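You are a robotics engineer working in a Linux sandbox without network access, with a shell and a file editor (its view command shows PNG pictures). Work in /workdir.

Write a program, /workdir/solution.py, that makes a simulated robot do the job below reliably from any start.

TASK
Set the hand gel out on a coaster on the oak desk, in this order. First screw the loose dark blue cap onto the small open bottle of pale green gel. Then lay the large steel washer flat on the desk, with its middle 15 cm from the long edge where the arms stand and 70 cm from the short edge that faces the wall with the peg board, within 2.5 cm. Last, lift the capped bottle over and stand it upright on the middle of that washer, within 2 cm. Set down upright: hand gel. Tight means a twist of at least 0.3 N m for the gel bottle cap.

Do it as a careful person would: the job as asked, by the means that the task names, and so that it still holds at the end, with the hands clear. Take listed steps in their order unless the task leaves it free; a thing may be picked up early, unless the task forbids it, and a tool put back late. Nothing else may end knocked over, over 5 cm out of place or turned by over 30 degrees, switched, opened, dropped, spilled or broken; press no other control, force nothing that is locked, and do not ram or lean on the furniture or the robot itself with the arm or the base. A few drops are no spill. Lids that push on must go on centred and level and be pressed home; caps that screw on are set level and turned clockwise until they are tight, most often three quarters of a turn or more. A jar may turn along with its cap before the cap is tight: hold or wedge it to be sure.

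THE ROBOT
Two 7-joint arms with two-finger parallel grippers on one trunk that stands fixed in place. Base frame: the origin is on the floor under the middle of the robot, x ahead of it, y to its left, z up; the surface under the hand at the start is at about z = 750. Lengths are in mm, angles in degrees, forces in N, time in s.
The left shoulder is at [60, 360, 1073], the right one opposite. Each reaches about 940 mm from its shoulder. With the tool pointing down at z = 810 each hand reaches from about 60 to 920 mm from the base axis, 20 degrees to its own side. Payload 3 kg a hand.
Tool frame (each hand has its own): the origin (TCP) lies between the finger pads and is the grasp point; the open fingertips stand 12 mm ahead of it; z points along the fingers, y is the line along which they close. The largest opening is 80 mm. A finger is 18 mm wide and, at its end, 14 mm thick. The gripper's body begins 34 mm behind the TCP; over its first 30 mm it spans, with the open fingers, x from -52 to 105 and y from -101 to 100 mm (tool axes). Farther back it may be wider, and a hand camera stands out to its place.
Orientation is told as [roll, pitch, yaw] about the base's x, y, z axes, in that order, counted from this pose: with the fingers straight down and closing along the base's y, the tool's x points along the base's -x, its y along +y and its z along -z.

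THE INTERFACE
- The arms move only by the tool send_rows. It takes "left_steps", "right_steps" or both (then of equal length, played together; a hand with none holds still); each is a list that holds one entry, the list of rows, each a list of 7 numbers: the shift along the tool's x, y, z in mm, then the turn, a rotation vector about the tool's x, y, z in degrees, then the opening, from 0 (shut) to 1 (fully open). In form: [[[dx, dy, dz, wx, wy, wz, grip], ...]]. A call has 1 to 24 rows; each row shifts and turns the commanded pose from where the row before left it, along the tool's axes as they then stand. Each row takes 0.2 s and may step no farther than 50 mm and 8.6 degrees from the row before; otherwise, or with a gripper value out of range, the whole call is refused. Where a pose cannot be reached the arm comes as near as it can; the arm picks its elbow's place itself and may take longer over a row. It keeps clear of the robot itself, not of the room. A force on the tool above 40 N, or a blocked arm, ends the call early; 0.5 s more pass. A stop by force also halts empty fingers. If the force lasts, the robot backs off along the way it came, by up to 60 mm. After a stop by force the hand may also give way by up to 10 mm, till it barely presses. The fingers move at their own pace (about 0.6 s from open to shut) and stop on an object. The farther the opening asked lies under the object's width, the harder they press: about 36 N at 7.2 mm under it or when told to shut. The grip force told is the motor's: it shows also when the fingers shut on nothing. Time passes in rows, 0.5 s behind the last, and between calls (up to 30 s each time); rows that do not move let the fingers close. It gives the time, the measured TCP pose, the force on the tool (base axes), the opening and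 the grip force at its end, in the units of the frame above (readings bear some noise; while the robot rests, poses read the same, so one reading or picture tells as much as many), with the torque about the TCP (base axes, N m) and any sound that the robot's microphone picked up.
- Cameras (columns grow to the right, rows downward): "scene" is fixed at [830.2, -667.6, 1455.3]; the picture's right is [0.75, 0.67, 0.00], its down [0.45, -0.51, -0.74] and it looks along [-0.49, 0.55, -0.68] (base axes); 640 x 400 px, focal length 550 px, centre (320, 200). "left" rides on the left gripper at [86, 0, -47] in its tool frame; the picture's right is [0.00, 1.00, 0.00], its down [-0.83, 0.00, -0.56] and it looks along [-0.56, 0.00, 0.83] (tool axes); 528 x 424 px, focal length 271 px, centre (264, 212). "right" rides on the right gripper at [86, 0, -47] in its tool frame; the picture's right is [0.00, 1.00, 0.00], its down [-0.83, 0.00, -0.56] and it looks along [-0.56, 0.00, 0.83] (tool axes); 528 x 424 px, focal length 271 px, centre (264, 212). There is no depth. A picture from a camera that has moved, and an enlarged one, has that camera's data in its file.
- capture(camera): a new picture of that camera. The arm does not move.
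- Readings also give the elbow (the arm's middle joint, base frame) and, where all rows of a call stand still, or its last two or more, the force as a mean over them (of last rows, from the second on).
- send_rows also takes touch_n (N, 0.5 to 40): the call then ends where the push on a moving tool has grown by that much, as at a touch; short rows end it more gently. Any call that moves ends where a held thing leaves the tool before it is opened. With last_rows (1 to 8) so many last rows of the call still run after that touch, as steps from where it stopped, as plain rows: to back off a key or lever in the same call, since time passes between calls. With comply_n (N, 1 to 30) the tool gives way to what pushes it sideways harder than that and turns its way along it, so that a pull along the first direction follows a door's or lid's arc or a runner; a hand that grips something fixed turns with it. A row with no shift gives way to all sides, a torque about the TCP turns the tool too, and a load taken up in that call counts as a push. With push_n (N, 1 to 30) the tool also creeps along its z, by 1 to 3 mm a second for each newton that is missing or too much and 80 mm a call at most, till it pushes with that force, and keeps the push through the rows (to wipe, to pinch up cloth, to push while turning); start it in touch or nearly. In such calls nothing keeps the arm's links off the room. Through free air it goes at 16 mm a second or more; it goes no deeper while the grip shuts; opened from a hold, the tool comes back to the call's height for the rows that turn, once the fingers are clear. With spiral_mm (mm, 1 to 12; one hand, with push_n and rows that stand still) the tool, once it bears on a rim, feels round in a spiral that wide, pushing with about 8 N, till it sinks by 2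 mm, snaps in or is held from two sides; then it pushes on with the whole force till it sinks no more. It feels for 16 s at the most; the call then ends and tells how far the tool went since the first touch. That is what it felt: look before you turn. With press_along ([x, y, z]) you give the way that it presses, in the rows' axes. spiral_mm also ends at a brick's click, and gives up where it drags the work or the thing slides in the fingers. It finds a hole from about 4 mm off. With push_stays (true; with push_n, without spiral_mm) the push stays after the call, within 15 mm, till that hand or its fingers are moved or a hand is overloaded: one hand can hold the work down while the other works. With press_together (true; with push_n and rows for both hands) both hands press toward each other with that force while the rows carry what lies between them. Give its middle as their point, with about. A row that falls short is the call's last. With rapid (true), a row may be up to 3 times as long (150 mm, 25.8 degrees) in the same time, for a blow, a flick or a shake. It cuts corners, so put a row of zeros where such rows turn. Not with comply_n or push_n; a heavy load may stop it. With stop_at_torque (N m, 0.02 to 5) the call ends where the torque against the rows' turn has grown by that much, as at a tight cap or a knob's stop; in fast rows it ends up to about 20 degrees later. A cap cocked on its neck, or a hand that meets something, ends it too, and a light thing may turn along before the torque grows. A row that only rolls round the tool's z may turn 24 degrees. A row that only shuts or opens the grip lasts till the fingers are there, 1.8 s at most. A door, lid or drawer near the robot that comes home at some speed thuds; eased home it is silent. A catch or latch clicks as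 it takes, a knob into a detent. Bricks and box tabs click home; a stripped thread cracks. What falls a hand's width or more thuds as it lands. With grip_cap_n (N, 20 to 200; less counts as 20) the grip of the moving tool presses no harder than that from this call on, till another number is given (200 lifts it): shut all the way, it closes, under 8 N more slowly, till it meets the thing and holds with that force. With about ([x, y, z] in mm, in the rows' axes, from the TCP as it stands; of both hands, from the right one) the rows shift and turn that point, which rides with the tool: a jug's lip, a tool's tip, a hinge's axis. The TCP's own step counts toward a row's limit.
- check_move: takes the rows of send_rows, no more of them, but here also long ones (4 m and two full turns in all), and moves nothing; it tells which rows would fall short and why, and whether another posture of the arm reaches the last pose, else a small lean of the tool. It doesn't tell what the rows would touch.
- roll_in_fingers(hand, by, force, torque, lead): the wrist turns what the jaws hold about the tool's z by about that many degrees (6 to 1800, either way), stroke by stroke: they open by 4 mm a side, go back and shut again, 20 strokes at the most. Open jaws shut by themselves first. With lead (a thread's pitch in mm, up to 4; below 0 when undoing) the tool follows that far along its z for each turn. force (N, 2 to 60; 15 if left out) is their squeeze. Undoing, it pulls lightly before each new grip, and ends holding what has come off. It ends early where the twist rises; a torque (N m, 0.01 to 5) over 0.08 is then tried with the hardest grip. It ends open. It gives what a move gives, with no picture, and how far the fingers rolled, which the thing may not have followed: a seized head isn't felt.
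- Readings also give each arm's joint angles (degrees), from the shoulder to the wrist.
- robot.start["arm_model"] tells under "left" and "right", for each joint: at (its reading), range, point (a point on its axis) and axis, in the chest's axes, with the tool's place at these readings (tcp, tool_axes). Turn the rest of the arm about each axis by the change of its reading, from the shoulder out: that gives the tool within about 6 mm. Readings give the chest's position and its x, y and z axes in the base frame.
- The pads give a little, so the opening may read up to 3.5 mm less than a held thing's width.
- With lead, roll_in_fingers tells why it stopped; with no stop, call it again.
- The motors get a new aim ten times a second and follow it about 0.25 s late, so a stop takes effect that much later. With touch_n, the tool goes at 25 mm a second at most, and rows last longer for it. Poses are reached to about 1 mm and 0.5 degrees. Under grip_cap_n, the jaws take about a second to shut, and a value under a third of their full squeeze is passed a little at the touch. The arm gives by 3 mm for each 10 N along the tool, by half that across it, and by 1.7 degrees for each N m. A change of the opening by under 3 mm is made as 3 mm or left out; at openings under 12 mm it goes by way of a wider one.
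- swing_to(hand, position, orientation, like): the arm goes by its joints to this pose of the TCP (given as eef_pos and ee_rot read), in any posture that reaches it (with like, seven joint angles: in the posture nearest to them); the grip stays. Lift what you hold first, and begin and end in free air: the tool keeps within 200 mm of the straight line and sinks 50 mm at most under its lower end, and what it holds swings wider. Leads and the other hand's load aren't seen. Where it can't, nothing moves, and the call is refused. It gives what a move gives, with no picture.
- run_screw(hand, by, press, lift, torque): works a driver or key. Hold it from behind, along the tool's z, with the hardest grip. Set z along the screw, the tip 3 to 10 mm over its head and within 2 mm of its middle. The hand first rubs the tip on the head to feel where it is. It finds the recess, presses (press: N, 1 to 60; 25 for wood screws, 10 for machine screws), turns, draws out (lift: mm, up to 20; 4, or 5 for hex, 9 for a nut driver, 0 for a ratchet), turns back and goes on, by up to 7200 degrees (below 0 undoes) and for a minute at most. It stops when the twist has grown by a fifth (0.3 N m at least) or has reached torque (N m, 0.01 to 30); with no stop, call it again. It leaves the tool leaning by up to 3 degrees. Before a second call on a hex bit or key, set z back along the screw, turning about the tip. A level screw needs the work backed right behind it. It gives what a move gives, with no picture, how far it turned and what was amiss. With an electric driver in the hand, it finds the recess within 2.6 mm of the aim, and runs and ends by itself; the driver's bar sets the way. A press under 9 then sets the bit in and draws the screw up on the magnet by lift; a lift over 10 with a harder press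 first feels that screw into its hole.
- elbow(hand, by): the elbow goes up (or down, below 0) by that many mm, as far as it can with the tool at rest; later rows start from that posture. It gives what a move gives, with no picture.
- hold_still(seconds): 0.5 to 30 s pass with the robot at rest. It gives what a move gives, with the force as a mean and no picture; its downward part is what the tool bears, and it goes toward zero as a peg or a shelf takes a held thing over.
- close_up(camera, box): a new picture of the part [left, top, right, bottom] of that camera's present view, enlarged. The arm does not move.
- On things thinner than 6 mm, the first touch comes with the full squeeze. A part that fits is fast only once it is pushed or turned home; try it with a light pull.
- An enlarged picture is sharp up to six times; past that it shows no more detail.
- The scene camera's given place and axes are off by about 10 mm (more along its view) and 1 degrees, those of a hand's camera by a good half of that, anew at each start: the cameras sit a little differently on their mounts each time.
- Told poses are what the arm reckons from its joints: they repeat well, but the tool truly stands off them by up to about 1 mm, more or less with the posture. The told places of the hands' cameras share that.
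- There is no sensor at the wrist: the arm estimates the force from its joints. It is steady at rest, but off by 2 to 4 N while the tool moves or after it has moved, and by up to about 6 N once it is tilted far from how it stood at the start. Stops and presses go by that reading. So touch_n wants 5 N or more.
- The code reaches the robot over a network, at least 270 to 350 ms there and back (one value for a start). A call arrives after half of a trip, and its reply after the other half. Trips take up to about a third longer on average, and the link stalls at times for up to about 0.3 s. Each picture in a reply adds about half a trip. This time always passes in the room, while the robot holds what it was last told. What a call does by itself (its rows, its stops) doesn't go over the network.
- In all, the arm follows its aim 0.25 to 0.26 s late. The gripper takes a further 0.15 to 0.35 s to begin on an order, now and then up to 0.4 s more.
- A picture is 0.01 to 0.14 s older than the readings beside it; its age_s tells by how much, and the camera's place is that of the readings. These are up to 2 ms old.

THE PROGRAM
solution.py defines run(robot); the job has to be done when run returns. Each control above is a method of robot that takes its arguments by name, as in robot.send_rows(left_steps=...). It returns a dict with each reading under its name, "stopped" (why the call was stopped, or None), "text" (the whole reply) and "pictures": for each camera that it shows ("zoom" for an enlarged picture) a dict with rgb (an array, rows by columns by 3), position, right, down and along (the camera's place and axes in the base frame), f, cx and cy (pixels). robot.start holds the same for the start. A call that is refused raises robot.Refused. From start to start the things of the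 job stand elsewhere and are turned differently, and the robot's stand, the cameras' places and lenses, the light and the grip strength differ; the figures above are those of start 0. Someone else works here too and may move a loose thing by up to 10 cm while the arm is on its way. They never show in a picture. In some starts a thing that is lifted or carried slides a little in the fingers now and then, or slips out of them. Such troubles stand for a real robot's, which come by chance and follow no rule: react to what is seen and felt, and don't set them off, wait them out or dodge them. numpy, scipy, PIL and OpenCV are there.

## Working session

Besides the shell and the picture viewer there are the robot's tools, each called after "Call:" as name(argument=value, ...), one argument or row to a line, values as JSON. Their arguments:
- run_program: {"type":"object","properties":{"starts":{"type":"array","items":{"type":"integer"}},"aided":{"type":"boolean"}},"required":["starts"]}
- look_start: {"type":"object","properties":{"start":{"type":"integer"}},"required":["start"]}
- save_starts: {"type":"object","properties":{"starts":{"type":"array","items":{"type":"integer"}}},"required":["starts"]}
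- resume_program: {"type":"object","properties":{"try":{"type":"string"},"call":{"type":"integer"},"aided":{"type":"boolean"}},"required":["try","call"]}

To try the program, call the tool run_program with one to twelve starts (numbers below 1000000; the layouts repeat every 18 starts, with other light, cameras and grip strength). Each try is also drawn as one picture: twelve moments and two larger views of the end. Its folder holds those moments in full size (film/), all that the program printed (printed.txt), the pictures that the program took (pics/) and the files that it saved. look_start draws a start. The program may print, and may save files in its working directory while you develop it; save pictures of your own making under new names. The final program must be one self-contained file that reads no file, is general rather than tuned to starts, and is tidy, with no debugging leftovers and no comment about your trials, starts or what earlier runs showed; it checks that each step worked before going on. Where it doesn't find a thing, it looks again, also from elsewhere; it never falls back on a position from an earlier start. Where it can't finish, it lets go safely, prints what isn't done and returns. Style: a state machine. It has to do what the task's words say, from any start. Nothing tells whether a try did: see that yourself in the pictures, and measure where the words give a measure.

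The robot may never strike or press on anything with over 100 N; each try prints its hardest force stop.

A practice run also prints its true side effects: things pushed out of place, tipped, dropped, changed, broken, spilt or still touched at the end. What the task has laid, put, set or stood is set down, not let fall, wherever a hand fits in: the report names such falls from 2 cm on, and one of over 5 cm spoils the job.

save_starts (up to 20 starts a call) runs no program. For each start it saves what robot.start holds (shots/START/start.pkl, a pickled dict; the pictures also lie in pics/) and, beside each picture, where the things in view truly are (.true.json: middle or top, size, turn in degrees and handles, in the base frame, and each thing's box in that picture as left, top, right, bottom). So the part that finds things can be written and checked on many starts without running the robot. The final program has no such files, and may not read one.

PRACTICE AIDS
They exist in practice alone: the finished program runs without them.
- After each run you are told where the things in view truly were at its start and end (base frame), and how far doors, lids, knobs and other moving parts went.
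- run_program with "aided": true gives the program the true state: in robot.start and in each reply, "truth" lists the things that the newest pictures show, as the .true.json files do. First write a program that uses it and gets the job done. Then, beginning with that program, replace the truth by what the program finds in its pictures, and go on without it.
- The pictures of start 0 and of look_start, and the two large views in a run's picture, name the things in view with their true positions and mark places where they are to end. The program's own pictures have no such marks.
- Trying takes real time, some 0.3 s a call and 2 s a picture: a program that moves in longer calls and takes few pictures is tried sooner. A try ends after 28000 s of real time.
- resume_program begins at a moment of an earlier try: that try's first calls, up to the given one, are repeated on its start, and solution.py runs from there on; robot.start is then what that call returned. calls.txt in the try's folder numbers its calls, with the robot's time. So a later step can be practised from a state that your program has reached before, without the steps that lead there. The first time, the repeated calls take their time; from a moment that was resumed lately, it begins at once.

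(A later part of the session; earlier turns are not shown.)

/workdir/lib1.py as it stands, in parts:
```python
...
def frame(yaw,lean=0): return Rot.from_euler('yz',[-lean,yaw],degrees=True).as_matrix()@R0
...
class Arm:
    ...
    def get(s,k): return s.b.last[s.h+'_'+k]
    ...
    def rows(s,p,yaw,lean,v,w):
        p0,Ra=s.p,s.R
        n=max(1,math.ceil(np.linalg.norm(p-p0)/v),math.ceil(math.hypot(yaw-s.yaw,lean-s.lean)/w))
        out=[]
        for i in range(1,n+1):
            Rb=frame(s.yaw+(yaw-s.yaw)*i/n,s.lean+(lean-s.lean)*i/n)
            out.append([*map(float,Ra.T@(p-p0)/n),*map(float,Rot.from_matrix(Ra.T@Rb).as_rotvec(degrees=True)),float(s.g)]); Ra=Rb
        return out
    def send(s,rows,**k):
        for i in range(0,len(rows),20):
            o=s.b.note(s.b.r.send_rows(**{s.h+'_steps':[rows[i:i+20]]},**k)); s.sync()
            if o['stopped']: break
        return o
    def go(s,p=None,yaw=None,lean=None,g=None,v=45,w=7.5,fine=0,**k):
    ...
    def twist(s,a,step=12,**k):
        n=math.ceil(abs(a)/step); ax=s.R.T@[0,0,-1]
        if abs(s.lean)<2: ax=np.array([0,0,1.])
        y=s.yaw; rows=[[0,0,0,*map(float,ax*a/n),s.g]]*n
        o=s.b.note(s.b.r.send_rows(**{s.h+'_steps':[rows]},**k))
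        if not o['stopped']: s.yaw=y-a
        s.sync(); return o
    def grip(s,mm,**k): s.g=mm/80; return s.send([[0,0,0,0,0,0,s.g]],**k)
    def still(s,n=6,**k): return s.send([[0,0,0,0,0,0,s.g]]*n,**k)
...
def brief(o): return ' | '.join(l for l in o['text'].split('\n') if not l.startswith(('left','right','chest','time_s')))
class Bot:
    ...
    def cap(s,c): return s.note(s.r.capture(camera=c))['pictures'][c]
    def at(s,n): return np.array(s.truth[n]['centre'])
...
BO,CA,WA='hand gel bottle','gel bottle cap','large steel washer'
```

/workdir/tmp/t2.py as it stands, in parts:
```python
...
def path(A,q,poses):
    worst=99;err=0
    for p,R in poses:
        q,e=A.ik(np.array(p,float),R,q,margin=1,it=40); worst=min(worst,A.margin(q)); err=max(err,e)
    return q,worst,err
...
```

```bash
cd /workdir; for i in 0 1 2 3 4 5; do echo == $i; grep -E "SLID|MOVED" runs/015_start$i/printed.txt | cut -c1-200 | head -8; done; cat shots/0/pics/000_right.true.json | head -c 1500
```

```text
== 0
SLID gel bottle cap t 76.8 call 41 [ 0.1 -0.2  3.2] tilt 0 z 879.9 w 22.0 
MOVED hand gel bottle t 84.9 call 46 [ 619. -191.  795.] [ 619. -190.  803.] 90.0 0 hands [ 400.8  480.3 1099.6] [ 620.1 -190.2  859.8]
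MOVED hand gel bottle t 89.5 call 49 [ 620. -190.  804.] [ 620. -190.  795.] 90.0 0 hands [ 400.8  480.4 1099.6] [ 620.5 -189.8  851.1]
MOVED hand gel bottle t 90.6 call 50 [ 620. -190.  795.] [ 618. -190.  802.] 90.0 0 hands [ 400.9  480.4 1099.6] [ 618.7 -190.   858.8]
MOVED hand gel bottle t 95.4 call 53 [ 619. -189.  803.] [ 619. -189.  795.] 90.0 0 hands [ 400.8  480.4 1099.6] [ 619.7 -189.3  851. ]
MOVED hand gel bottle t 96.4 call 54 [ 619. -189.  795.] [ 619. -191.  803.] 90.0 0 hands [ 400.8  480.4 1099.6] [ 619.7 -191.3  860.1]
MOVED hand gel bottle t 101.0 call 57 [ 620. -191.  804.] [ 620. -191.  795.] 90.0 0 hands [ 400.8  480.4 1099.6] [ 620.4 -191.2  851. ]
MOVED hand gel bottle t 102.1 call 58 [ 620. -191.  795.] [ 618. -191.  803.] 90.0 0 hands [ 400.9  480.4 1099.6] [ 618.4 -190.5  860. ]
== 1
== 2
== 3
== 4
SLID gel bottle cap t 73.3 call 40 [-1.3 -0.3  3.3] tilt 0 z 880.1 w 22.3 
MOVED hand gel bottle t 92.7 call 55 [ 620. -159.  795.] [ 618. -160.  803.] 90.0 1 hands [ 398.4  480.7 1100.2] [ 619.6 -160.5  859.2]
MOVED hand gel bottle t 97.3 call 58 [ 619. -158.  803.] [ 620. -159.  795.] 90.0 0 hands [ 398.4  480.8 1100.1] [ 621.  -160.1  850.8]
MOVED hand gel bottle t 98.3 call 59 [ 620. -159.  795.] [ 618. -160.  803.] 90.0 0 hands [ 398.5  480.7 1100.1] [ 619.2 -161.2  859.4]
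MOVED hand gel bottle t 102.8 call 62 [ 618. -160.  803.] [ 619. -159.  795.] 90.0 0 hands [ 398.4  480.8 1100.1] [ 620.5 -160.4  850.7]
MOVED hand gel bottle t 103.9 call 63 [ 619. -159.  795.] [ 617. -159.  804.] 90.0 0 hands [ 398.4  480.8 1100.1] [ 619.1 -160.   859.9]
MOVED hand gel bottle t 108.8 call 66 [ 617. -159.  805.] [ 618. -159.  795.] 90.0 0 hands [ 398.4  480.7 1100.1] [ 619.3 -159.5  850.8]
MOVED hand gel bottle t 109.8 call 67 [ 618. -159.  795.] [ 618. -160.  803.] 90.0 0 hands [ 398.4  480.7 1100.1] [ 619.3 -161.2  859.4]
== 5
SLID gel bottle cap t 75.1 call 40 [-0.4  0.   2.2] tilt 0 z 880.2 w 22.1 
MOVED hand gel bottle t 105.9 call 63 [ 620. -220.  795.] [ 619. -220.  804.] -90.0 0 hands [ 400.2  479.  1098.6] [ 619.  -220.4  859.2]
MOVED hand gel bottle t 110.7 call 66 [ 620. -221.  805.] [ 620. -221.  795.] -90.0 0 hands [ 400.1  479.  1098.7] [ 619.7 -221.   849.9]
{"time_s": 0.0, "things": [{"name": "hand gel bottle", "centre": [408.0, -473.0, 794.0], "size": [38.0, 25.0, 89.0], "yaw": 112.0, "tilt": 0, "foot_top_z": [750.0, 839.0], "box": [159, 0, 216, 17]}, {"name": "large steel washer", "centre": [673.0, -66.0, 752.0], "size": [67.0, 67.0, 4.0], "yaw": -126.0, "tilt": 0, "foot_top_z": [750.0, 754.0], "box": [456, 196, 504, 232]}, {"name": "oak desk top", "top": [475.0, 150.0, 750.0], "size": [1400.0, 230.0], "yaw": -90.0}, {"name": "blue press top", "centre": [500.0, -150.0, 774.0], "handles": [[493.0, -150.0, 776.0]], "moves": "turns", "axis": [0.0, -1.0, 0.0], "pivot": [500.0, -150.0, 773.0], "now": 0.0, "shut_open": [0.0, 20.0], "box": [477, 91, 497, 110]}, {"name": "gel bottle cap", "centre": [500.0, -150.0, 760.0], "size": [23.0, 23.0, 20.0], "yaw": -90.0, "tilt": 0, "foot_top_z": [750.0, 769.0], "box": [463, 86, 499, 112]}, {"name": "video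 adapter", "centre": [752.0, -485.0, 759.0], "size": [40.0, 16.0, 62.0], "yaw": 0.0, "tilt": 90, "foot_top_z": [750.0, 767.0], "box": [197, 242, 232, 264]}, {"name": "parts scale", "centre": [530.0, -655.0, 759.0], "size": [170.0, 220.0, 18.0], "yaw": -90.0, "tilt": 0, "foot_top_z": [750.0, 768.0], "box": [0, 13, 148, 199]}, {"name": "monitor lead plug", "centre": [752.0, -540.0, 758.0], "size": [34.0, 16.0, 57.0], "yaw": 0.0, "tilt": 90, "foot_top_z": [750.0, 766.0], "box": [167, 243, 201, 263]}, {"name": "front thumb screw", "centre": [739.0, -560.0, 758.0], "handles": [[739.0, -562.0, 758.
```

```bash
cd /workdir
cat > solution.py <<'E'
import sys,os,pickle
sys.path.insert(0,'/workdir')
from lib1 import *
SH={'left':np.array([60,360]),'right':np.array([60,-360])}
class Lost(Exception): pass
class B2(Bot):
    held=None; rel=None; n=0; on=False
    def note(s,o):
        old={k:s.at(k) for k in (BO,CA,WA) if k in s.truth}
        super().note(o); s.n+=1
        if hasattr(s,'R'):
            for k in old:
                if s.held and s.held[1]==k:
                    A=s.held[0]; r=A.R.T@(s.at(k)-A.p)
                    if s.rel is not None and np.linalg.norm(r-s.rel)>2.2: print('SLID',k,'call',s.n,(r-s.rel).round(1),'tilt',s.truth[k]['tilt'],'z',A.p[2],'w',A.get('grip_width'),brief(o)[:150])
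                    lost=s.rel is not None and np.linalg.norm(r-s.rel)>14
                    s.rel=r
                    if lost: s.held=None; raise Lost
                elif np.linalg.norm(s.at(k)-old[k])>6 and not(s.held and {k,s.held[1]}=={BO,CA} and s.on): print('MOVED',k,'call',s.n,old[k],s.at(k),s.truth[k]['yaw'],s.truth[k]['tilt'],'hands',s.L.p,s.R.p)
        return o
    def hold(s,A=None,k=None): s.held=A and (A,k); s.rel=None
    def shot(s,A,tag,P=None,half=40):
        if P is None: p=s.cap(A.h)
        else:
            d=A.R.T@(np.array(P)-A.p)-[86,0,-47]; z=d@[-.56,0,.83]; u=264+271*d[1]/z; v=212+271*(d@[-.83,0,-.56])/z; h=271*half/z
            p=s.note(s.r.close_up(camera=A.h,box=[int(max(0,u-h)),int(max(0,v-h)),int(min(528,u+h)),int(min(424,v+h))]))['pictures']['zoom']
        s.shots.append(dict(tag=tag,pic=p,hand=A.h,p=A.p,R=A.R,truth={k:dict(s.truth[k]) for k in (BO,CA,WA,'oak desk top') if k in s.truth})); return p
def aim(A,P,yaw,lean,dist,down):
    R=frame(yaw,lean); a=np.radians(down); d=np.array([np.cos(a),0,-np.sin(a)]); d=Rot.from_euler('z',yaw,degrees=True).apply(d)
    A.go(np.array(P)-d*dist-R@[86,0,-47],yaw,lean)
def run(robot):
    b=B2(robot); b.shots=[]
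    try: job(b)
    except Lost:
        robot.hold_still(seconds=2); b.shot(b.R,'lost'); b.shot(b.L,'lost'); print('LOST',[(b.truth[k]['centre'],b.truth[k]['tilt']) for k in (BO,CA,WA)])
    except Short as e: print('SHORT',str(e)[-200:])
    finally: pickle.dump(b.shots,open('shots.pkl','wb'))
def job(b):
    T=b.R; H=b.L
    H.go([400,420,1100],0,0)
    T.go([450,-330,1120],0,-15); b.shot(T,'survey')
    T.go([500,-50,1120],0,-10); b.shot(T,'survey')
    C=b.at(CA)
    for yaw,d,dn in [(-70,200,60),(20,300,70),(110,200,45),(190,200,65)]:
        aim(T,C,yaw,0,d,dn); b.shot(T,'calib',C,50)
    T.go([450,-400,1050],0,0)
    H.go([500,250,1120],0,-10); b.shot(H,'survey')
    H.go([450,850,1050],0,-30); b.shot(H,'corner')
    H.go([400,480,1100],0,0)
    for k in range(3):
        B=b.at(BO); ya=b.truth[BO]['yaw']%180
        aim(T,[B[0],B[1],810],0,-20,190,90); b.shot(T,'top'); b.shot(T,'topz',[B[0],B[1],820],40)
        T.go([B[0],B[1],870],ya,0); b.shot(T,'bottle')
        if np.linalg.norm(b.at(BO)-B)<3: break
    T.go([B[0],B[1],812],ya,0,v=15,fine=1)
    T.grip(0,grip_cap_n=20); b.hold(T,BO)
    T.go([B[0],B[1],850],v=8)
    C=b.at(CA)[:2]; W=b.at(WA)[:2]
    S=min([np.array([x,y]) for x in (580,620,660) for y in range(-280,-30,30) if np.hypot(*(C-[x,y]))>125 and np.hypot(*(W-[x,y]))>80],key=lambda s:np.hypot(*(s-[600,-170])))
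    T.go([*S,850],180,0,v=15,fine=1); b.shot(T,'heldbottle')
    T.go([*S,825],180,0,v=10,fine=1)
    T.go([*S,800],180,0,v=2,touch_n=5); b.hold(); print('set',T.p,b.at(BO))
    T.grip(60); S=T.p[:2]
    T.go([*S,900],g=80)
    aim(T,[*S,810],180,-20,190,90); b.shot(T,'topz',[*S,820],40)
    aim(T,[*S,810],0,-20,190,90); b.shot(T,'topz',[*S,820],40)
    for k in range(3):
        C=b.at(CA); d=C[:2]-S; yc=(math.degrees(math.atan2(-d[1],-d[0]))+100)%360-100; yc=min(yc,200)
        T.go([C[0],C[1],900],yc,0,g=50);T.go([C[0],C[1],830],yc,0,g=50); b.shot(T,'capz',C,40)
        if np.linalg.norm(b.at(CA)-C)<3: break
    T.go([C[0],C[1],768],yc,0,v=20,fine=2)
    T.grip(0,grip_cap_n=200); b.hold(T,CA); b.shot(T,'heldcap0',T.p-[0,0,5],30)
    T.go([C[0],C[1],880])
    T.go([*S,880],180,0); b.shot(T,'heldcap',T.p-[0,0,5],30)
    if np.linalg.norm(b.at(BO)[:2]-S)>3: S=b.at(BO)[:2]
    g=np.arange(-4,4.01,.1); X,Y=np.meshgrid(g,g); P=np.exp(-(X/1.1)**2/2-(Y/.6)**2/2); zs=[]
    for i in range(25):
        k=np.argmax(gaussian_filter(P,4)); off=np.array([X.flat[k],Y.flat[k]])
        T.go([*(S+off),864],180,0,v=10,fine=2)
        T.go([*(S+off),843],180,0,v=1.5,touch_n=5); p=T.p; zs.append((p-[*S,0]).round(1).tolist())
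        if p[2]<854: break
        P*=1-0.9*(np.hypot(X-p[0]+S[0],Y-p[1]+S[1])<0.7)
    else: print('no entry',zs); return
    print('S',S,'pecks',i+1,zs[-4:]); b.on=True; r0=b.truth[BO]['yaw']-b.truth[CA]['yaw']; b.hold()
    b.shot(T,'engaged',T.p-[0,0,15],40)
    def regrip(z):
        z0=T.p[2]; T.grip(40); z1=T.p[2]; T.still(3); z2=T.p[2]; T.send(T.rows(np.array([*T.p[:2],z+6]),180,0,20,7.5)); z3=T.p[2]; T.go([*S,z],180,0,fine=1); T.grip(0); print('regrip',z0,z1,z2,z3)
    T.twist(264,push_n=8)
    regrip(846)
    T.twist(240,push_n=8); b.shot(T,'turned')
    a=(b.truth[BO]['yaw']-90)%180
    regrip(845)
    T.twist(a+1,push_n=8); T.grip(50); print('seat',360+(b.truth[BO]['yaw']-b.truth[CA]['yaw']-r0)%360)
    T.send(T.rows(np.array([*S,900]),T.yaw,0,20,7.5)); aim(T,[*S,810],0,-20,190,90); b.shot(T,'captopz',[*S,820],40); T.go([S[0],S[1]-60,900],90,0); T.go([S[0],S[1]-60,900],90,45)
    B=b.at(BO)
    H.go([B[0],B[1]+250,980],0,0);H.go([B[0],B[1]+130,900],90,-82)
    P=np.array([B[0],B[1]+3,806])
    H.go(P-frame(90,-82)[:,2]*70,90,-82,v=25); b.shot(H,'sidez',[B[0],B[1],805],70); H.go(P,90,-82,v=15,fine=1)
    H.grip(0)
    P=np.array([B[0],B[1],844])
    T.go(P-frame(105,45)[:,2]*60,105,45,v=25); T.go(P,105,45,v=15,fine=1); T.grip(0); T.still(); m0=H.get('moment')[2]; ms=[]
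    for i in range(10):
        T.twist(4,step=1.5); m1=H.get('moment')[2]; T.still(4); ms.append((round(m0-m1,2),round(m0-H.get('moment')[2],2)))
        if ms[-1][1]>0.55: break
    T.grip(50); print('twist',ms,round(m0-H.get('moment')[2],2))
    T.go(T.p-T.R[:,2]*60); H.grip(70); H.go(H.p-H.R[:,2]*70,v=25); H.go(H.p+[0,60,100]); H.go([450,400,1050],0,0)
    T.go([500,-350,1000],90,0); T.go([450,-400,1050],0,0)
    G=np.array(b.truth['oak desk top']['top'][:2])+[15,50]
    W=b.at(WA); A=H if np.hypot(*(W[:2]-SH['left']))<800 else T
    for k in range(3):
        W=b.at(WA)
        A.go([W[0]-40,W[1],900],0,0,g=80); b.shot(A,'washer'); A.go([W[0],W[1],810],0,0); b.shot(A,'washer')
        if np.linalg.norm(b.at(WA)-W)<3: break
    A.go([W[0],W[1],770],0,0,v=25,fine=1)
    A.go([W[0],W[1],755],0,0,v=1.5,touch_n=5); A.go(A.p+[0,0,1]); A.grip(0); b.hold(A,WA)
    A.go(A.p+[0,0,40],v=10); b.shot(A,'heldwasher')
    A.go([*G,802],v=25);A.go([*G,775],v=25,fine=1); A.go([*G,750],0,0,v=1.5,touch_n=5); b.hold(); A.grip(80); A.go([*G,900]); b.shot(A,'washer')
    if A is T: T.go([450,-400,1050],0,0)
    for k in range(3):
        B=b.at(BO); yb=b.truth[BO]['yaw']%180-180
        H.go([B[0],B[1],900],yb,0,g=50); b.shot(H,'capped')
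        if np.linalg.norm(b.at(BO)-B)<3: break
    H.go([B[0],B[1],845],yb,0,v=25,fine=2); H.grip(0); b.hold(H,BO); H.go(H.p+[0,0,40],v=10)
    W=b.at(WA); H.go([W[0]+11,W[1],885],-90,0,v=20); H.go([W[0]+11,W[1],865],-90,0,v=20,fine=2); b.shot(H,'overwasher')
    H.go([W[0]+11,W[1],840],-90,0,v=1.5,touch_n=5); b.hold(); H.grip(50); H.go(H.p+[0,0,80]); b.shot(H,'end')
    print('END',b.at(BO)[:2]-b.at(WA)[:2],b.truth[BO]['tilt'],b.at(WA)[:2]-G)
E
```

```text
(no output)
```

Call:
run_program(
  starts=[6,7,8,9,10,11,12,13],
  aided=true,
)

```text
start 6: the program ran to its end; ended at 310 s after 174 calls; force stops 0; side effects: none; picture: runs/016_start6/film.png
truly, at the start (base frame, mm): hand gel bottle middle [456.0, -223.0, 794.0], turned 131.0 degrees; large steel washer middle [707.0, 46.0, 752.0], turned -25.0 degrees; oak desk top top [475.0, 200.0, 750.0], turned -90.0 degrees; blue press top middle [500.0, -100.0, 774.0], turned to 0.0 degrees (shut 0.0, open 20.0); gel bottle cap middle [500.0, -100.0, 760.0], turned -90.0 degrees; rechargeable battery middle [637.0, 429.0, 778.0], turned 95.0 degrees; rechargeable battery middle [673.0, 429.0, 778.0], turned -16.0 degrees; rechargeable battery middle [637.0, 465.0, 778.0], turned 58.0 degrees; rechargeable battery middle [673.0, 465.0, 778.0], turned -53.0 degrees
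truly, at the end (base frame, mm): hand gel bottle middle [500.0, 250.0, 799.0], turned 89.0 degrees; large steel washer middle [490.0, 249.0, 752.0], turned -25.0 degrees; oak desk top top [475.0, 200.0, 750.0], turned -90.0 degrees; blue press top middle [500.0, 250.0, 854.0], turned to 0.0 degrees (shut 0.0, open 20.0); gel bottle cap middle [500.0, 250.0, 840.0], turned -62.0 degrees; parts scale middle [530.0, -605.0, 759.0], turned -90.0 degrees; parts scale tare button middle [444.0, -660.0, 769.0], slid to -0.0 (shut 0.0, open 2.0); video adapter middle [752.0, -436.0, 759.0], turned 0.0 degrees; front thumb screw middle [739.0, -510.0, 758.0], turned to 0.0 degrees (shut 0.0, open 720.0); monitor lead plug middle [752.0, -491.0, 758.0], turned 0.0 degrees; back thumb screw middle [764.0, -510.0, 758.0], turned to 0.0 degrees (shut 0.0, open 720.0)
truly, parts that move: blue press top turns from 0 (shut) to 20 (open) degrees: 0 at the start, 0 to 0 on the way, 0 at the end; front thumb screw turns from 0 (shut) to 720 (open) degrees: 0 at the start, 0 to 0 on the way, 0 at the end; back thumb screw turns from 0 (shut) to 720 (open) degrees: 0 at the start, 0 to 0 on the way, 0 at the end; test button slides from 0 (shut) to 2 (open) mm: -0 at the start, -0 to -0 on the way, -0 at the end; battery tester lid turns from 0 (shut) to 125 (open) degrees: -0 at the start, -0 to -0 on the way, -0 at the end; parts scale tare button slides from 0 (shut) to 2 (open) mm: -0 at the start, -0 to -0 on the way, -0 at the end
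set [ 620.2 -159.6  812.6] [ 619. -160.  795.]
S [ 620.2 -159.6] pecks 5 [[0.9, 0.3, 856.9], [-1.2, 0.9, 856.7], [0.7, -0.1, 856.8], [-1.1, -0.4, 847.6]]
regrip 845.7 845.7 845.7 847.7
regrip 844.8 844.9 844.9 846.7
seat 424.0
twist [(0.13, 0.12), (0.11, 0.11), (0.28, 0.23), (0.47, 0.47), (0.41, 0.41), (0.46, 0.46), (0.54, 0.51), (0.48, 0.47), (0.38, 0.53), (0.65, 0.59)] -0.07
END [10.  1.] 0 [ 0. -1.]

start 7: the program ran to its end; ended at 252 s after 139 calls; force stops 0; side effects: large steel washer was let fall 4 cm into its place; picture: runs/016_start7/film.png
truly, at the start (base frame, mm): hand gel bottle middle [407.0, 12.0, 794.0], turned 90.0 degrees; large steel washer middle [705.0, 21.0, 752.0], turned -124.0 degrees; oak desk top top [525.0, 250.0, 750.0], turned -90.0 degrees; blue press top middle [550.0, -50.0, 774.0], turned to 0.0 degrees (shut 0.0, open 20.0); gel bottle cap middle [550.0, -50.0, 760.0], turned -90.0 degrees; rechargeable battery middle [687.0, 479.0, 778.0], turned 95.0 degrees; rechargeable battery middle [723.0, 479.0, 778.0], turned -16.0 degrees; rechargeable battery middle [687.0, 515.0, 778.0], turned 58.0 degrees; rechargeable battery middle [723.0, 515.0, 778.0], turned -53.0 degrees; battery rack middle [705.0, 515.0, 761.0], turned -90.0 degrees; rechargeable battery middle [687.0, 551.0, 778.0], turned 21.0 degrees; test button middle [810.0, 485.0, 786.0], slid to -0.0 (shut 0.0, open 2.0); rechargeable battery middle [723.0, 551.0, 778.0], turned -90.0 degrees; battery tester lid middle [861.0, 485.0, 806.0], turned to -0.0 degrees (shut 0.0, open 125.0); battery tester middle [842.0, 485.0, 779.0], turned -90.0 degrees
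truly, at the end (base frame, mm): hand gel bottle middle [621.0, -158.0, 794.0], turned 84.0 degrees; large steel washer middle [677.0, 59.0, 752.0], turned -125.0 degrees; oak desk top top [525.0, 250.0, 750.0], turned -90.0 degrees; gel bottle cap middle [621.0, -158.0, 836.0], turned -34.0 degrees; blue press top middle [621.0, -158.0, 850.0], turned to 0.0 degrees (shut 0.0, open 20.0); small usb plug middle [878.0, -133.0, 753.0], turned -58.0 degrees; parts scale middle [580.0, -555.0, 759.0], turned -90.0 degrees; parts scale tare button middle [494.0, -610.0, 769.0], slid to -0.0 (shut 0.0, open 2.0); rechargeable battery middle [687.0, 479.0, 778.0], turned 95.0 degrees; rechargeable battery middle [723.0, 479.0, 778.0], turned -16.0 degrees; rechargeable battery middle [687.0, 515.0, 778.0], turned 58.0 degrees; audio lead middle [896.0, -253.0, 759.0]; battery rack middle [705.0, 515.0, 761.0], turned -90.0 degrees; rechargeable battery middle [723.0, 515.0, 778.0], turned -53.0 degrees; adapter lead middle [917.0, -270.0, 769.0]
truly, parts that move: blue press top turns from 0 (shut) to 20 (open) degrees: 0 at the start, 0 to 0 on the way, 0 at the end; test button slides from 0 (shut) to 2 (open) mm: -0 at the start, -0 to -0 on the way, -0 at the end; battery tester lid turns from 0 (shut) to 125 (open) degrees: -0 at the start, -0 to -0 on the way, -0 at the end; front thumb screw turns from 0 (shut) to 720 (open) degrees: 0 at the start, 0 to 0 on the way, 0 at the end; parts scale tare button slides from 0 (shut) to 2 (open) mm: -0 at the start, -0 to -0 on the way, -0 at the end
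set [ 619.7 -160.1  812.4] [ 619. -160.  795.]
S [ 619.6 -160.1] pecks 1 [[0.4, -0.9, 848.3]]
regrip 846.0 846.0 846.0 849.5
regrip 844.0 844.1 844.1 846.3
seat 423.0
twist [(0.13, 0.13), (0.22, 0.2), (0.41, 0.41), (0.39, 0.39), (0.48, 0.45), (0.37, 0.38), (0.39, 0.37), (0.48, 0.5), (0.4, 0.41), (0.44, 0.44)] -0.2
SLID large steel washer call 137 [-17.5 -36.2  40.4] tilt 0 z 802.7 w 0.0 stopped in row 4 (left hand): the held thing left the tool; the commanded pose is now the measured one
LOST [([621.0, -158.0, 794.0], 0), ([621.0, -158.0, 836.0], 0), ([677.0, 59.0, 752.0], 0)]

start 8: the program ran to its end; ended at 265 s after 144 calls; force stops 0; side effects: none; picture: runs/016_start8/film.png
truly, at the start (base frame, mm): hand gel bottle middle [473.0, -281.0, 794.0], turned 159.0 degrees; large steel washer middle [725.0, 252.0, 752.0], turned -157.0 degrees; oak desk top top [525.0, 150.0, 750.0], turned -90.0 degrees; blue press top middle [550.0, -150.0, 774.0], turned to 0.0 degrees (shut 0.0, open 20.0); rechargeable battery middle [687.0, 379.0, 778.0], turned 95.0 degrees; gel bottle cap middle [550.0, -150.0, 760.0], turned -90.0 degrees; rechargeable battery middle [687.0, 415.0, 778.0], turned 58.0 degrees; rechargeable battery middle [723.0, 379.0, 778.0], turned -16.0 degrees; rechargeable battery middle [687.0, 451.0, 778.0], turned 21.0 degrees; rechargeable battery middle [723.0, 415.0, 778.0], turned -53.0 degrees; battery rack middle [705.0, 415.0, 761.0], turned -90.0 degrees; rechargeable battery middle [723.0, 451.0, 778.0], turned -90.0 degrees; test button middle [810.0, 385.0, 786.0], slid to -0.0 (shut 0.0, open 2.0); battery tester lid middle [861.0, 385.0, 806.0], turned to -0.0 degrees (shut 0.0, open 125.0); battery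 tester middle [842.0, 385.0, 779.0], turned -90.0 degrees; battery charger lid middle [852.0, 515.0, 807.0], turned to -0.0 degrees (shut 0.0, open 125.0)
truly, at the end (base frame, mm): hand gel bottle middle [662.0, -217.0, 794.0], turned 88.0 degrees; large steel washer middle [540.0, 200.0, 752.0], turned -157.0 degrees; oak desk top top [525.0, 150.0, 750.0], turned -90.0 degrees; blue press top middle [662.0, -217.0, 850.0], turned to 0.0 degrees (shut 0.0, open 20.0); gel bottle cap middle [662.0, -217.0, 836.0], turned -59.0 degrees; small usb plug middle [878.0, -233.0, 753.0], turned -58.0 degrees; audio lead middle [896.0, -353.0, 759.0]; adapter lead middle [917.0, -370.0, 769.0]; video adapter middle [802.0, -485.0, 759.0], turned 0.0 degrees; power lead middle [882.0, -456.0, 754.0]; usb lead middle [892.0, -466.0, 752.0]; monitor lead plug middle [802.0, -540.0, 758.0], turned 0.0 degrees; parts scale middle [580.0, -655.0, 759.0], turned -90.0 degrees; parts scale tare button middle [494.0, -710.0, 769.0], slid to -0.0 (shut 0.0, open 2.0); front thumb screw middle [789.0, -560.0, 758.0], turned to 0.0 degrees (shut 0.0, open 720.0); white video plug middle [1058.0, -295.0, 765.0], turned -82.0 degrees
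truly, parts that move: blue press top turns from 0 (shut) to 20 (open) degrees: 0 at the start, 0 to 0 on the way, 0 at the end; test button slides from 0 (shut) to 2 (open) mm: -0 at the start, -0 to -0 on the way, -0 at the end; battery tester lid turns from 0 (shut) to 125 (open) degrees: -0 at the start, -0 to -0 on the way, -0 at the end; battery charger lid turns from 0 (shut) to 125 (open) degrees: -0 at the start, -0 to -0 on the way, -0 at the end; front thumb screw turns from 0 (shut) to 720 (open) degrees: 0 at the start, 0 to 0 on the way, 0 at the end; parts scale tare button slides from 0 (shut) to 2 (open) mm: -0 at the start, -0 to -0 on the way, -0 at the end
set [ 660.6 -219.5  812.2] [ 661. -220.  795.]
S [ 660.6 -219.5] pecks 1 [[0.4, -0.5, 848.0]]
regrip 845.8 845.9 846.0 848.0
regrip 844.7 844.8 844.8 846.4
seat 423.0
twist [(0.12, 0.13), (0.21, 0.2), (0.27, 0.26), (0.34, 0.34), (0.46, 0.45), (0.54, 0.52), (0.5, 0.49), (0.51, 0.42), (0.5, 0.49), (0.46, 0.45)] -0.21
 l [ 653.4 -186.4  902. ] -84.9 0.2 F [-1.8, 1.1, -0.8] M [-0.09, -0.11, 0.0] w 49.9 q [35, 75, 30, 25, -29, 83, -37]
SHORT elbow: [35.1, -173.1, 1340.1]
left joints allow a turn about the tool's z of: [170.0, -160.0]
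chest position: [0.1, -0.0, 1073.0]
chest axes: [[1.0, -0.0001, 0.0], [0.0001, 1.0, 0.0], [0.0, 0.0, 1.0]]

start 9: the program ran to its end; ended at 321 s after 172 calls; force stops 0; side effects: gel bottle tipped; picture: runs/016_start9/film.png
truly, at the start (base frame, mm): hand gel bottle middle [480.0, -286.0, 794.0], turned 9.0 degrees; large steel washer middle [782.0, -85.0, 752.0], turned 18.0 degrees; oak desk top top [525.0, 200.0, 750.0], turned -90.0 degrees; blue press top middle [550.0, -100.0, 774.0], turned to 0.0 degrees (shut 0.0, open 20.0); gel bottle cap middle [550.0, -100.0, 760.0], turned -90.0 degrees; video adapter middle [802.0, -436.0, 759.0], turned 0.0 degrees; rechargeable battery middle [687.0, 429.0, 778.0], turned 95.0 degrees; rechargeable battery middle [723.0, 429.0, 778.0], turned -16.0 degrees; monitor lead plug middle [802.0, -491.0, 758.0], turned 0.0 degrees; parts scale middle [580.0, -605.0, 759.0], turned -90.0 degrees; test button middle [810.0, 435.0, 786.0], slid to -0.0 (shut 0.0, open 2.0); rechargeable battery middle [687.0, 465.0, 778.0], turned 58.0 degrees; front thumb screw middle [789.0, -510.0, 758.0], turned to 0.0 degrees (shut 0.0, open 720.0); rechargeable battery middle [723.0, 465.0, 778.0], turned -53.0 degrees; battery tester lid middle [861.0, 435.0, 806.0], turned to -0.0 degrees (shut 0.0, open 125.0); small usb plug middle [878.0, -183.0, 753.0], turned -58.0 degrees
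truly, at the end (base frame, mm): hand gel bottle middle [492.0, 251.0, 765.0], turned 92.0 degrees; large steel washer middle [540.0, 249.0, 752.0], turned 18.0 degrees; oak desk top top [525.0, 200.0, 750.0], turned -90.0 degrees; gel bottle cap middle [451.0, 250.0, 762.0], turned -96.0 degrees; blue press top middle [437.0, 249.0, 761.0], turned to 0.0 degrees (shut 0.0, open 20.0); rechargeable battery middle [687.0, 429.0, 778.0], turned 95.0 degrees; rechargeable battery middle [723.0, 429.0, 778.0], turned -16.0 degrees; battery rack middle [705.0, 465.0, 761.0], turned -90.0 degrees; rechargeable battery middle [723.0, 465.0, 778.0], turned -53.0 degrees; rechargeable battery middle [687.0, 501.0, 778.0], turned 21.0 degrees; parts scale middle [580.0, -605.0, 759.0], turned -90.0 degrees; battery tester lid middle [861.0, 435.0, 806.0], turned to -0.0 degrees (shut 0.0, open 125.0); parts scale tare button middle [494.0, -660.0, 769.0], slid to -0.0 (shut 0.0, open 2.0)
truly, parts that move: blue press top turns from 0 (shut) to 20 (open) degrees: 0 at the start, 0 to 0 on the way, 0 at the end; test button slides from 0 (shut) to 2 (open) mm: -0 at the start, -0 to -0 on the way, -0 at the end; front thumb screw turns from 0 (shut) to 720 (open) degrees: 0 at the start, 0 to 0 on the way, 0 at the end; battery tester lid turns from 0 (shut) to 125 (open) degrees: -0 at the start, -0 to -0 on the way, -0 at the end; battery charger lid turns from 0 (shut) to 125 (open) degrees: -0 at the start, -0 to -0 on the way, -0 at the end; parts scale tare button slides from 0 (shut) to 2 (open) mm: -0 at the start, -0 to -0 on the way, -0 at the end
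set [ 620.1 -219.2  811.7] [ 619. -219.  795.]
S [ 620.1 -219.2] pecks 4 [[-0.4, -0.1, 857.1], [1.0, 0.5, 857.0], [0.5, 0.1, 857.2], [-2.0, 0.3, 847.9]]
regrip 846.1 846.2 846.2 848.7
regrip 844.2 844.3 844.3 846.5
seat 424.0
twist [(0.05, 0.05), (0.15, 0.2), (0.28, 0.27), (0.3, 0.3), (0.32, 0.3), (0.4, 0.39), (0.5, 0.49), (0.41, 0.4), (0.44, 0.43), (0.44, 0.43)] -0.12
MOVED hand gel bottle call 171 [550. 250. 799.] [544. 249. 799.] 90.0 8 hands [550.7 249.5 850.1] [ 448.6 -398.5 1049.2]
MOVED gel bottle cap call 171 [551. 250. 840.] [538. 250. 840.] -31.0 8 hands [550.7 249.5 850.1] [ 448.6 -398.5 1049.2]
MOVED hand gel bottle call 172 [544. 249. 799.] [492. 251. 765.] 92.0 94 hands [550.2 249.1 929.9] [ 448.9 -398.4 1049.1]
MOVED gel bottle cap call 172 [538. 250. 840.] [451. 250. 762.] -96.0 94 hands [550.2 249.1 929.9] [ 448.9 -398.4 1049.1]
END [-48.   2.] 94 [ 0. -1.]

start 10: the program ran to its end; ended at 321 s after 171 calls; force stops 0; side effects: none; picture: runs/016_start10/film.png
truly, at the start (base frame, mm): hand gel bottle middle [447.0, -278.0, 794.0], turned -109.0 degrees; large steel washer middle [788.0, -35.0, 752.0], turned 156.0 degrees; oak desk top top [475.0, 200.0, 750.0], turned -90.0 degrees; blue press top middle [500.0, -100.0, 774.0], turned to 0.0 degrees (shut 0.0, open 20.0); rechargeable battery middle [637.0, 429.0, 778.0], turned 95.0 degrees; gel bottle cap middle [500.0, -100.0, 760.0], turned -90.0 degrees; rechargeable battery middle [673.0, 429.0, 778.0], turned -16.0 degrees; rechargeable battery middle [637.0, 465.0, 778.0], turned 58.0 degrees; rechargeable battery middle [673.0, 465.0, 778.0], turned -53.0 degrees; battery rack middle [655.0, 465.0, 761.0], turned -90.0 degrees; rechargeable battery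 middle [637.0, 501.0, 778.0], turned 21.0 degrees; test button middle [760.0, 435.0, 786.0], slid to -0.0 (shut 0.0, open 2.0); video adapter middle [752.0, -435.0, 759.0], turned 0.0 degrees; rechargeable battery middle [673.0, 501.0, 778.0], turned -90.0 degrees; parts scale middle [530.0, -605.0, 759.0], turned -90.0 degrees
truly, at the end (base frame, mm): hand gel bottle middle [501.0, 249.0, 799.0], turned 91.0 degrees; large steel washer middle [491.0, 250.0, 752.0], turned 156.0 degrees; oak desk top top [475.0, 200.0, 750.0], turned -90.0 degrees; blue press top middle [501.0, 249.0, 854.0], turned to 0.0 degrees (shut 0.0, open 20.0); gel bottle cap middle [501.0, 249.0, 840.0], turned 127.0 degrees; rechargeable battery middle [637.0, 429.0, 778.0], turned 95.0 degrees; rechargeable battery middle [673.0, 429.0, 778.0], turned -16.0 degrees; rechargeable battery middle [637.0, 465.0, 778.0], turned 58.0 degrees; battery rack middle [655.0, 465.0, 761.0], turned -90.0 degrees; rechargeable battery middle [673.0, 465.0, 778.0], turned -53.0 degrees; rechargeable battery middle [637.0, 501.0, 778.0], turned 21.0 degrees; rechargeable battery middle [673.0, 501.0, 778.0], turned -90.0 degrees; parts scale middle [530.0, -605.0, 759.0], turned -90.0 degrees; parts scale tare button middle [444.0, -660.0, 769.0], slid to -0.0 (shut 0.0, open 2.0); video adapter middle [752.0, -435.0, 759.0], turned 0.0 degrees; front thumb screw middle [739.0, -510.0, 758.0], turned to 0.0 degrees (shut 0.0, open 720.0)
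truly, parts that move: blue press top turns from 0 (shut) to 20 (open) degrees: 0 at the start, 0 to 0 on the way, 0 at the end; test button slides from 0 (shut) to 2 (open) mm: -0 at the start, -0 to -0 on the way, -0 at the end; front thumb screw turns from 0 (shut) to 720 (open) degrees: 0 at the start, 0 to 0 on the way, 0 at the end; battery tester lid turns from 0 (shut) to 125 (open) degrees: -0 at the start, -0 to -0 on the way, -0 at the end; battery charger lid turns from 0 (shut) to 125 (open) degrees: -0 at the start, -0 to -0 on the way, -0 at the end; parts scale tare button slides from 0 (shut) to 2 (open) mm: -0 at the start, -0 to -0 on the way, -0 at the end
set [ 620.3 -160.   812.5] [ 620. -160.  795.]
S [ 620.4 -160. ] pecks 4 [[0.8, 0.4, 856.2], [-0.1, 0.3, 856.2], [-0.3, 0.1, 856.2], [-1.1, -0.3, 847.1]]
MOVED hand gel bottle call 74 [ 620. -160.  794.] [ 628. -160.  794.] -11.0 0 hands [ 398.9  481.  1099.9] [ 620.5 -159.8  844.8]
MOVED gel bottle cap call 74 [ 620. -160.  838.] [ 628. -160.  838.] -148.0 0 hands [ 398.9  481.  1099.9] [ 620.5 -159.8  844.8]
regrip 844.7 844.8 844.8 848.1
MOVED hand gel bottle call 81 [ 628. -160.  795.] [ 616. -155.  795.] -116.0 1 hands [ 398.7  481.1 1099.9] [ 621.1 -160.5  845.1]
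MOVED gel bottle cap call 81 [ 628. -161.  838.] [ 617. -154.  837.] -27.0 1 hands [ 398.7  481.1 1099.9] [ 621.1 -160.5  845.1]
regrip 845.1 845.1 845.1 848.4
MOVED hand gel bottle call 90 [ 616. -158.  795.] [ 625. -158.  795.] 125.0 1 hands [ 398.6  481.1 1099.9] [ 620.8 -159.3  843.4]
MOVED gel bottle cap call 90 [ 617. -160.  837.] [ 625. -158.  836.] 178.0 1 hands [ 398.6  481.1 1099.9] [ 620.8 -159.3  843.4]
MOVED hand gel bottle call 91 [ 625. -158.  795.] [ 630. -171.  795.] 126.0 0 hands [ 398.9  481.  1099.9] [ 621.  -159.6  843.4]
MOVED gel bottle cap call 91 [ 625. -158.  836.] [ 630. -171.  836.] 179.0 0 hands [ 398.9  481.  1099.9] [ 621.  -159.6  843.4]
seat 423.0
twist [(0.22, 0.2), (0.13, 0.13), (-0.03, -0.03), (0.0, -0.03), (0.22, 0.2), (0.3, 0.28), (0.29, 0.27), (0.37, 0.27), (0.18, 0.17), (0.19, 0.17)] -0.02
END [10. -1.] 0 [1. 0.]

start 11: the program ran to its end; ended at 292 s after 159 calls; force stops 0; side effects: none; picture: runs/016_start11/film.png
truly, at the start (base frame, mm): hand gel bottle middle [418.0, -74.0, 794.0], turned 129.0 degrees; large steel washer middle [681.0, 10.0, 752.0], turned -129.0 degrees; oak desk top top [475.0, 250.0, 750.0], turned -90.0 degrees; blue press top middle [500.0, -50.0, 774.0], turned to 0.0 degrees (shut 0.0, open 20.0); gel bottle cap middle [500.0, -50.0, 760.0], turned -90.0 degrees; rechargeable battery middle [637.0, 479.0, 778.0], turned 95.0 degrees; rechargeable battery middle [673.0, 479.0, 778.0], turned -16.0 degrees; rechargeable battery middle [637.0, 515.0, 778.0], turned 58.0 degrees; rechargeable battery middle [673.0, 515.0, 778.0], turned -53.0 degrees; battery rack middle [655.0, 515.0, 761.0], turned -90.0 degrees; small usb plug middle [828.0, -133.0, 753.0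], turned -58.0 degrees; rechargeable battery middle [637.0, 551.0, 778.0], turned 21.0 degrees; video adapter middle [752.0, -386.0, 759.0], turned 0.0 degrees; test button middle [760.0, 485.0, 786.0], slid to -0.0 (shut 0.0, open 2.0)
truly, at the end (base frame, mm): hand gel bottle middle [499.0, 300.0, 799.0], turned 90.0 degrees; large steel washer middle [490.0, 300.0, 752.0], turned -129.0 degrees; oak desk top top [475.0, 250.0, 750.0], turned -90.0 degrees; blue press top middle [499.0, 300.0, 854.0], turned to 0.0 degrees (shut 0.0, open 20.0); gel bottle cap middle [499.0, 300.0, 840.0], turned -36.0 degrees; rechargeable battery middle [637.0, 479.0, 778.0], turned 95.0 degrees; rechargeable battery middle [673.0, 479.0, 778.0], turned -16.0 degrees; rechargeable battery middle [637.0, 515.0, 778.0], turned 58.0 degrees; battery rack middle [655.0, 515.0, 761.0], turned -90.0 degrees; parts scale middle [530.0, -555.0, 759.0], turned -90.0 degrees; parts scale tare button middle [444.0, -610.0, 769.0], slid to -0.0 (shut 0.0, open 2.0); front thumb screw middle [739.0, -460.0, 758.0], turned to 0.0 degrees (shut 0.0, open 720.0); video adapter middle [752.0, -386.0, 759.0], turned 0.0 degrees; monitor lead plug middle [752.0, -441.0, 758.0], turned 0.0 degrees; back thumb screw middle [764.0, -460.0, 758.0], turned to 0.0 degrees (shut 0.0, open 720.0)
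truly, parts that move: blue press top turns from 0 (shut) to 20 (open) degrees: 0 at the start, 0 to 0 on the way, 0 at the end; test button slides from 0 (shut) to 2 (open) mm: -0 at the start, -0 to -0 on the way, -0 at the end; parts scale tare button slides from 0 (shut) to 2 (open) mm: -0 at the start, -0 to -0 on the way, -0 at the end; front thumb screw turns from 0 (shut) to 720 (open) degrees: 0 at the start, 0 to 0 on the way, 0 at the end; back thumb screw turns from 0 (shut) to 720 (open) degrees: 0 at the start, 0 to 0 on the way, 0 at the end; battery tester lid turns from 0 (shut) to 125 (open) degrees: -0 at the start, -0 to -0 on the way, -0 at the end
set [ 580.5 -160.2  812.1] [ 580. -160.  795.]
S [ 580.5 -160.2] pecks 1 [[0.3, -0.1, 847.6]]
regrip 845.5 845.6 845.6 848.8
regrip 844.6 844.7 844.7 846.6
seat 423.0
twist [(0.04, 0.05), (0.18, 0.18), (0.2, 0.27), (0.35, 0.35), (0.29, 0.3), (0.47, 0.47), (0.52, 0.48), (0.39, 0.38), (0.24, 0.2), (0.43, 0.41)] -0.12
END [9. 0.] 0 [0. 0.]

start 12: the program ran to its end; ended at 94 s after 55 calls; force stops 0; side effects: none; picture: runs/016_start12/film.png
truly, at the start (base frame, mm): hand gel bottle middle [408.0, -395.0, 794.0], turned -102.0 degrees; large steel washer middle [635.0, 33.0, 752.0], turned 52.0 degrees; oak desk top top [525.0, 200.0, 750.0], turned -90.0 degrees; blue press top middle [550.0, -100.0, 774.0], turned to 0.0 degrees (shut 0.0, open 20.0); gel bottle cap middle [550.0, -100.0, 760.0], turned -90.0 degrees; parts scale middle [580.0, -605.0, 759.0], turned -90.0 degrees; rechargeable battery middle [687.0, 429.0, 778.0], turned 95.0 degrees; rechargeable battery middle [723.0, 429.0, 778.0], turned -16.0 degrees; parts scale tare button middle [494.0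, -660.0, 769.0], slid to -0.0 (shut 0.0, open 2.0); rechargeable battery middle [687.0, 465.0, 778.0], turned 58.0 degrees; rechargeable battery middle [723.0, 465.0, 778.0], turned -53.0 degrees
truly, at the end (base frame, mm): hand gel bottle middle [620.0, -220.0, 794.0], turned 0.0 degrees; large steel washer middle [635.0, 33.0, 752.0], turned 52.0 degrees; oak desk top top [525.0, 200.0, 750.0], turned -90.0 degrees; blue press top middle [561.0, -119.0, 774.0], turned to 0.0 degrees (shut 0.0, open 20.0); gel bottle cap middle [561.0, -119.0, 760.0], turned -45.0 degrees; small usb plug middle [878.0, -183.0, 753.0], turned -58.0 degrees; audio lead middle [896.0, -303.0, 759.0]; video adapter middle [802.0, -435.0, 759.0], turned 0.0 degrees; adapter lead middle [917.0, -320.0, 769.0]; rechargeable battery middle [687.0, 465.0, 778.0], turned 58.0 degrees; rechargeable battery middle [687.0, 501.0, 778.0], turned 21.0 degrees; rechargeable battery middle [687.0, 429.0, 778.0], turned 95.0 degrees; power lead middle [882.0, -406.0, 754.0]; monitor lead plug middle [802.0, -490.0, 758.0], turned 0.0 degrees
truly, parts that move: blue press top turns from 0 (shut) to 20 (open) degrees: 0 at the start, 0 to 0 on the way, 0 at the end; parts scale tare button slides from 0 (shut) to 2 (open) mm: -0 at the start, -0 to -0 on the way, -0 at the end; front thumb screw turns from 0 (shut) to 720 (open) degrees: 0 at the start, 0 to 0 on the way, 0 at the end
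set [ 619.9 -220.5  811.4] [ 620. -220.  794.]
SLID gel bottle cap call 53 [ -5.9   1.3 108.4] tilt 10 z 879.6 w 0.0 heard: thud | stopped in row 8 (right hand): the held thing left the tool; the commanded pose is now the measured one
MOVED gel bottle cap call 54 [ 572. -126.  764.] [ 561. -119.  760.] -45.0 0 hands [ 400.5  479.5 1101. ] [ 565.  -126.5  879.6]
LOST [([620.0, -220.0, 794.0], 0), ([561.0, -119.0, 760.0], 0), ([635.0, 33.0, 752.0], 0)]

start 13: the program ran to its end; ended at 275 s after 151 calls; force stops 0; side effects: gel bottle tipped; gel bottle was dropped, not set down; picture: runs/016_start13/film.png
truly, at the start (base frame, mm): hand gel bottle middle [400.0, -402.0, 794.0], turned 102.0 degrees; large steel washer middle [790.0, 215.0, 752.0], turned -177.0 degrees; oak desk top top [475.0, 200.0, 750.0], turned -90.0 degrees; blue press top middle [500.0, -100.0, 774.0], turned to 0.0 degrees (shut 0.0, open 20.0); gel bottle cap middle [500.0, -100.0, 760.0], turned -90.0 degrees; rechargeable battery middle [637.0, 429.0, 778.0], turned 95.0 degrees; rechargeable battery middle [673.0, 429.0, 778.0], turned -16.0 degrees; rechargeable battery middle [637.0, 465.0, 778.0], turned 58.0 degrees; rechargeable battery middle [673.0, 465.0, 778.0], turned -53.0 degrees; video adapter middle [752.0, -436.0, 759.0], turned 0.0 degrees; battery rack middle [655.0, 465.0, 761.0], turned -90.0 degrees; small usb plug middle [828.0, -183.0, 753.0], turned -58.0 degrees; rechargeable battery middle [637.0, 501.0, 778.0], turned 21.0 degrees; audio lead middle [846.0, -303.0, 759.0]; test button middle [760.0, 435.0, 786.0], slid to -0.0 (shut 0.0, open 2.0); rechargeable battery middle [673.0, 501.0, 778.0], turned -90.0 degrees
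truly, at the end (base frame, mm): hand gel bottle middle [566.0, -145.0, 762.0], turned 76.0 degrees; large steel washer middle [490.0, 250.0, 752.0], turned -177.0 degrees; oak desk top top [475.0, 200.0, 750.0], turned -90.0 degrees; gel bottle cap middle [525.0, -135.0, 762.0], turned -105.0 degrees; blue press top middle [512.0, -131.0, 762.0], turned to 0.0 degrees (shut 0.0, open 20.0); small usb plug middle [828.0, -183.0, 753.0], turned -58.0 degrees; audio lead middle [846.0, -303.0, 759.0]; adapter lead middle [867.0, -320.0, 769.0]; video adapter middle [752.0, -436.0, 759.0], turned 0.0 degrees; power lead middle [832.0, -406.0, 754.0]; parts scale middle [530.0, -605.0, 759.0], turned -90.0 degrees; usb lead middle [842.0, -416.0, 752.0]; monitor lead plug middle [752.0, -491.0, 758.0], turned 0.0 degrees; parts scale tare button middle [444.0, -660.0, 769.0], slid to -0.0 (shut 0.0, open 2.0); front thumb screw middle [739.0, -510.0, 758.0], turned to 0.0 degrees (shut 0.0, open 720.0); white video plug middle [1008.0, -245.0, 765.0], turned -82.0 degrees
truly, parts that move: blue press top turns from 0 (shut) to 20 (open) degrees: 0 at the start, 0 to 0 on the way, 0 at the end; test button slides from 0 (shut) to 2 (open) mm: -0 at the start, -0 to -0 on the way, -0 at the end; front thumb screw turns from 0 (shut) to 720 (open) degrees: 0 at the start, 0 to 0 on the way, 0 at the end; battery tester lid turns from 0 (shut) to 125 (open) degrees: -0 at the start, -0 to -0 on the way, -0 at the end; parts scale tare button slides from 0 (shut) to 2 (open) mm: -0 at the start, -0 to -0 on the way, -0 at the end
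set [ 620.4 -160.5  812.5] [ 620. -160.  795.]
SLID gel bottle cap call 53 [ 0.1 -0.   2.5] tilt 1 z 879.8 w 22.2 
S [ 620.4 -160.5] pecks 1 [[-0.1, 0.6, 850.6]]
regrip 848.5 848.6 848.6 847.6
regrip 844.0 844.1 844.1 846.3
seat 423.0
twist [(0.18, 0.19), (0.28, 0.27), (0.29, 0.28), (0.25, 0.23), (0.48, 0.46), (0.36, 0.34), (0.5, 0.48), (0.36, 0.33), (0.65, 0.65)] 0.07
SLID hand gel bottle call 149 [  7.7 -55.7  64.2] tilt 90 z 885.5 w 0.0 stopped in row 1 (left hand): the held thing left the tool; the commanded pose is now the measured one
LOST [([566.0, -145.0, 762.0], 90), ([525.0, -135.0, 762.0], 90), ([490.0, 250.0, 752.0], 0)]
```

```bash
cd /workdir
sed -n 70,78p runs/016_start10/calls.txt | cut -c1-260; sed -n 168,174p runs/016_start9/calls.txt | cut -c1-200
python3 - <<'E'
import pickle,numpy as np,cv2
ims=[]
for st,tags in((10,['heldcap0','heldcap','engaged','turned','captopz','sidez']),(9,['heldcap','engaged','topz','sidez','overwasher','end'])):
  S=pickle.load(open(f'runs/016_start{st}/shots.pkl','rb'))
  for t in tags:
    s=[s for s in S if s['tag']==t][0]; im=s['pic']['rgb'][:,:,::-1].copy(); print(t,im.shape,round(s['pic']['f']),end='; ')
    k=420/max(im.shape[:2]); im=cv2.resize(im,None,fx=k,fy=k,interpolation=cv2.INTER_AREA); o=np.zeros((420,420,3),np.uint8); o[:im.shape[0],:im.shape[1]]=im; cv2.putText(o,t,(5,20),0,0.7,(0,0,255),2); ims.append(o)
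cv2.imwrite('tmp/m.png',np.vstack([np.hstack(ims[r*4:r*4+4]) for r in range(3)]))
E
```

```text
70 122.7 s send_rows
71 123.1 s close_up
72 128.5 s send_rows
73 130.3 s send_rows
74 131.9 s send_rows
75 136.8 s send_rows
76 140.8 s send_rows
77 141.9 s send_rows
78 143.0 s send_rows
168 313.8 s capture
169 317.3 s send_rows
170 318.7 s send_rows
171 319.9 s send_rows
172 320.3 s capture
heldcap0 (424, 528, 3) 653; heldcap (424, 528, 3) 653; engaged (424, 528, 3) 528; turned (424, 528, 3) 271; captopz (424, 528, 3) 935; sidez (424, 528, 3) 446; heldcap (424, 528, 3) 653; engaged (424, 528, 3) 528; topz (424, 528, 3) 927; sidez (424, 528, 3) 449; overwasher (424, 528, 3) 271; end (424, 528, 3) 271; 
```

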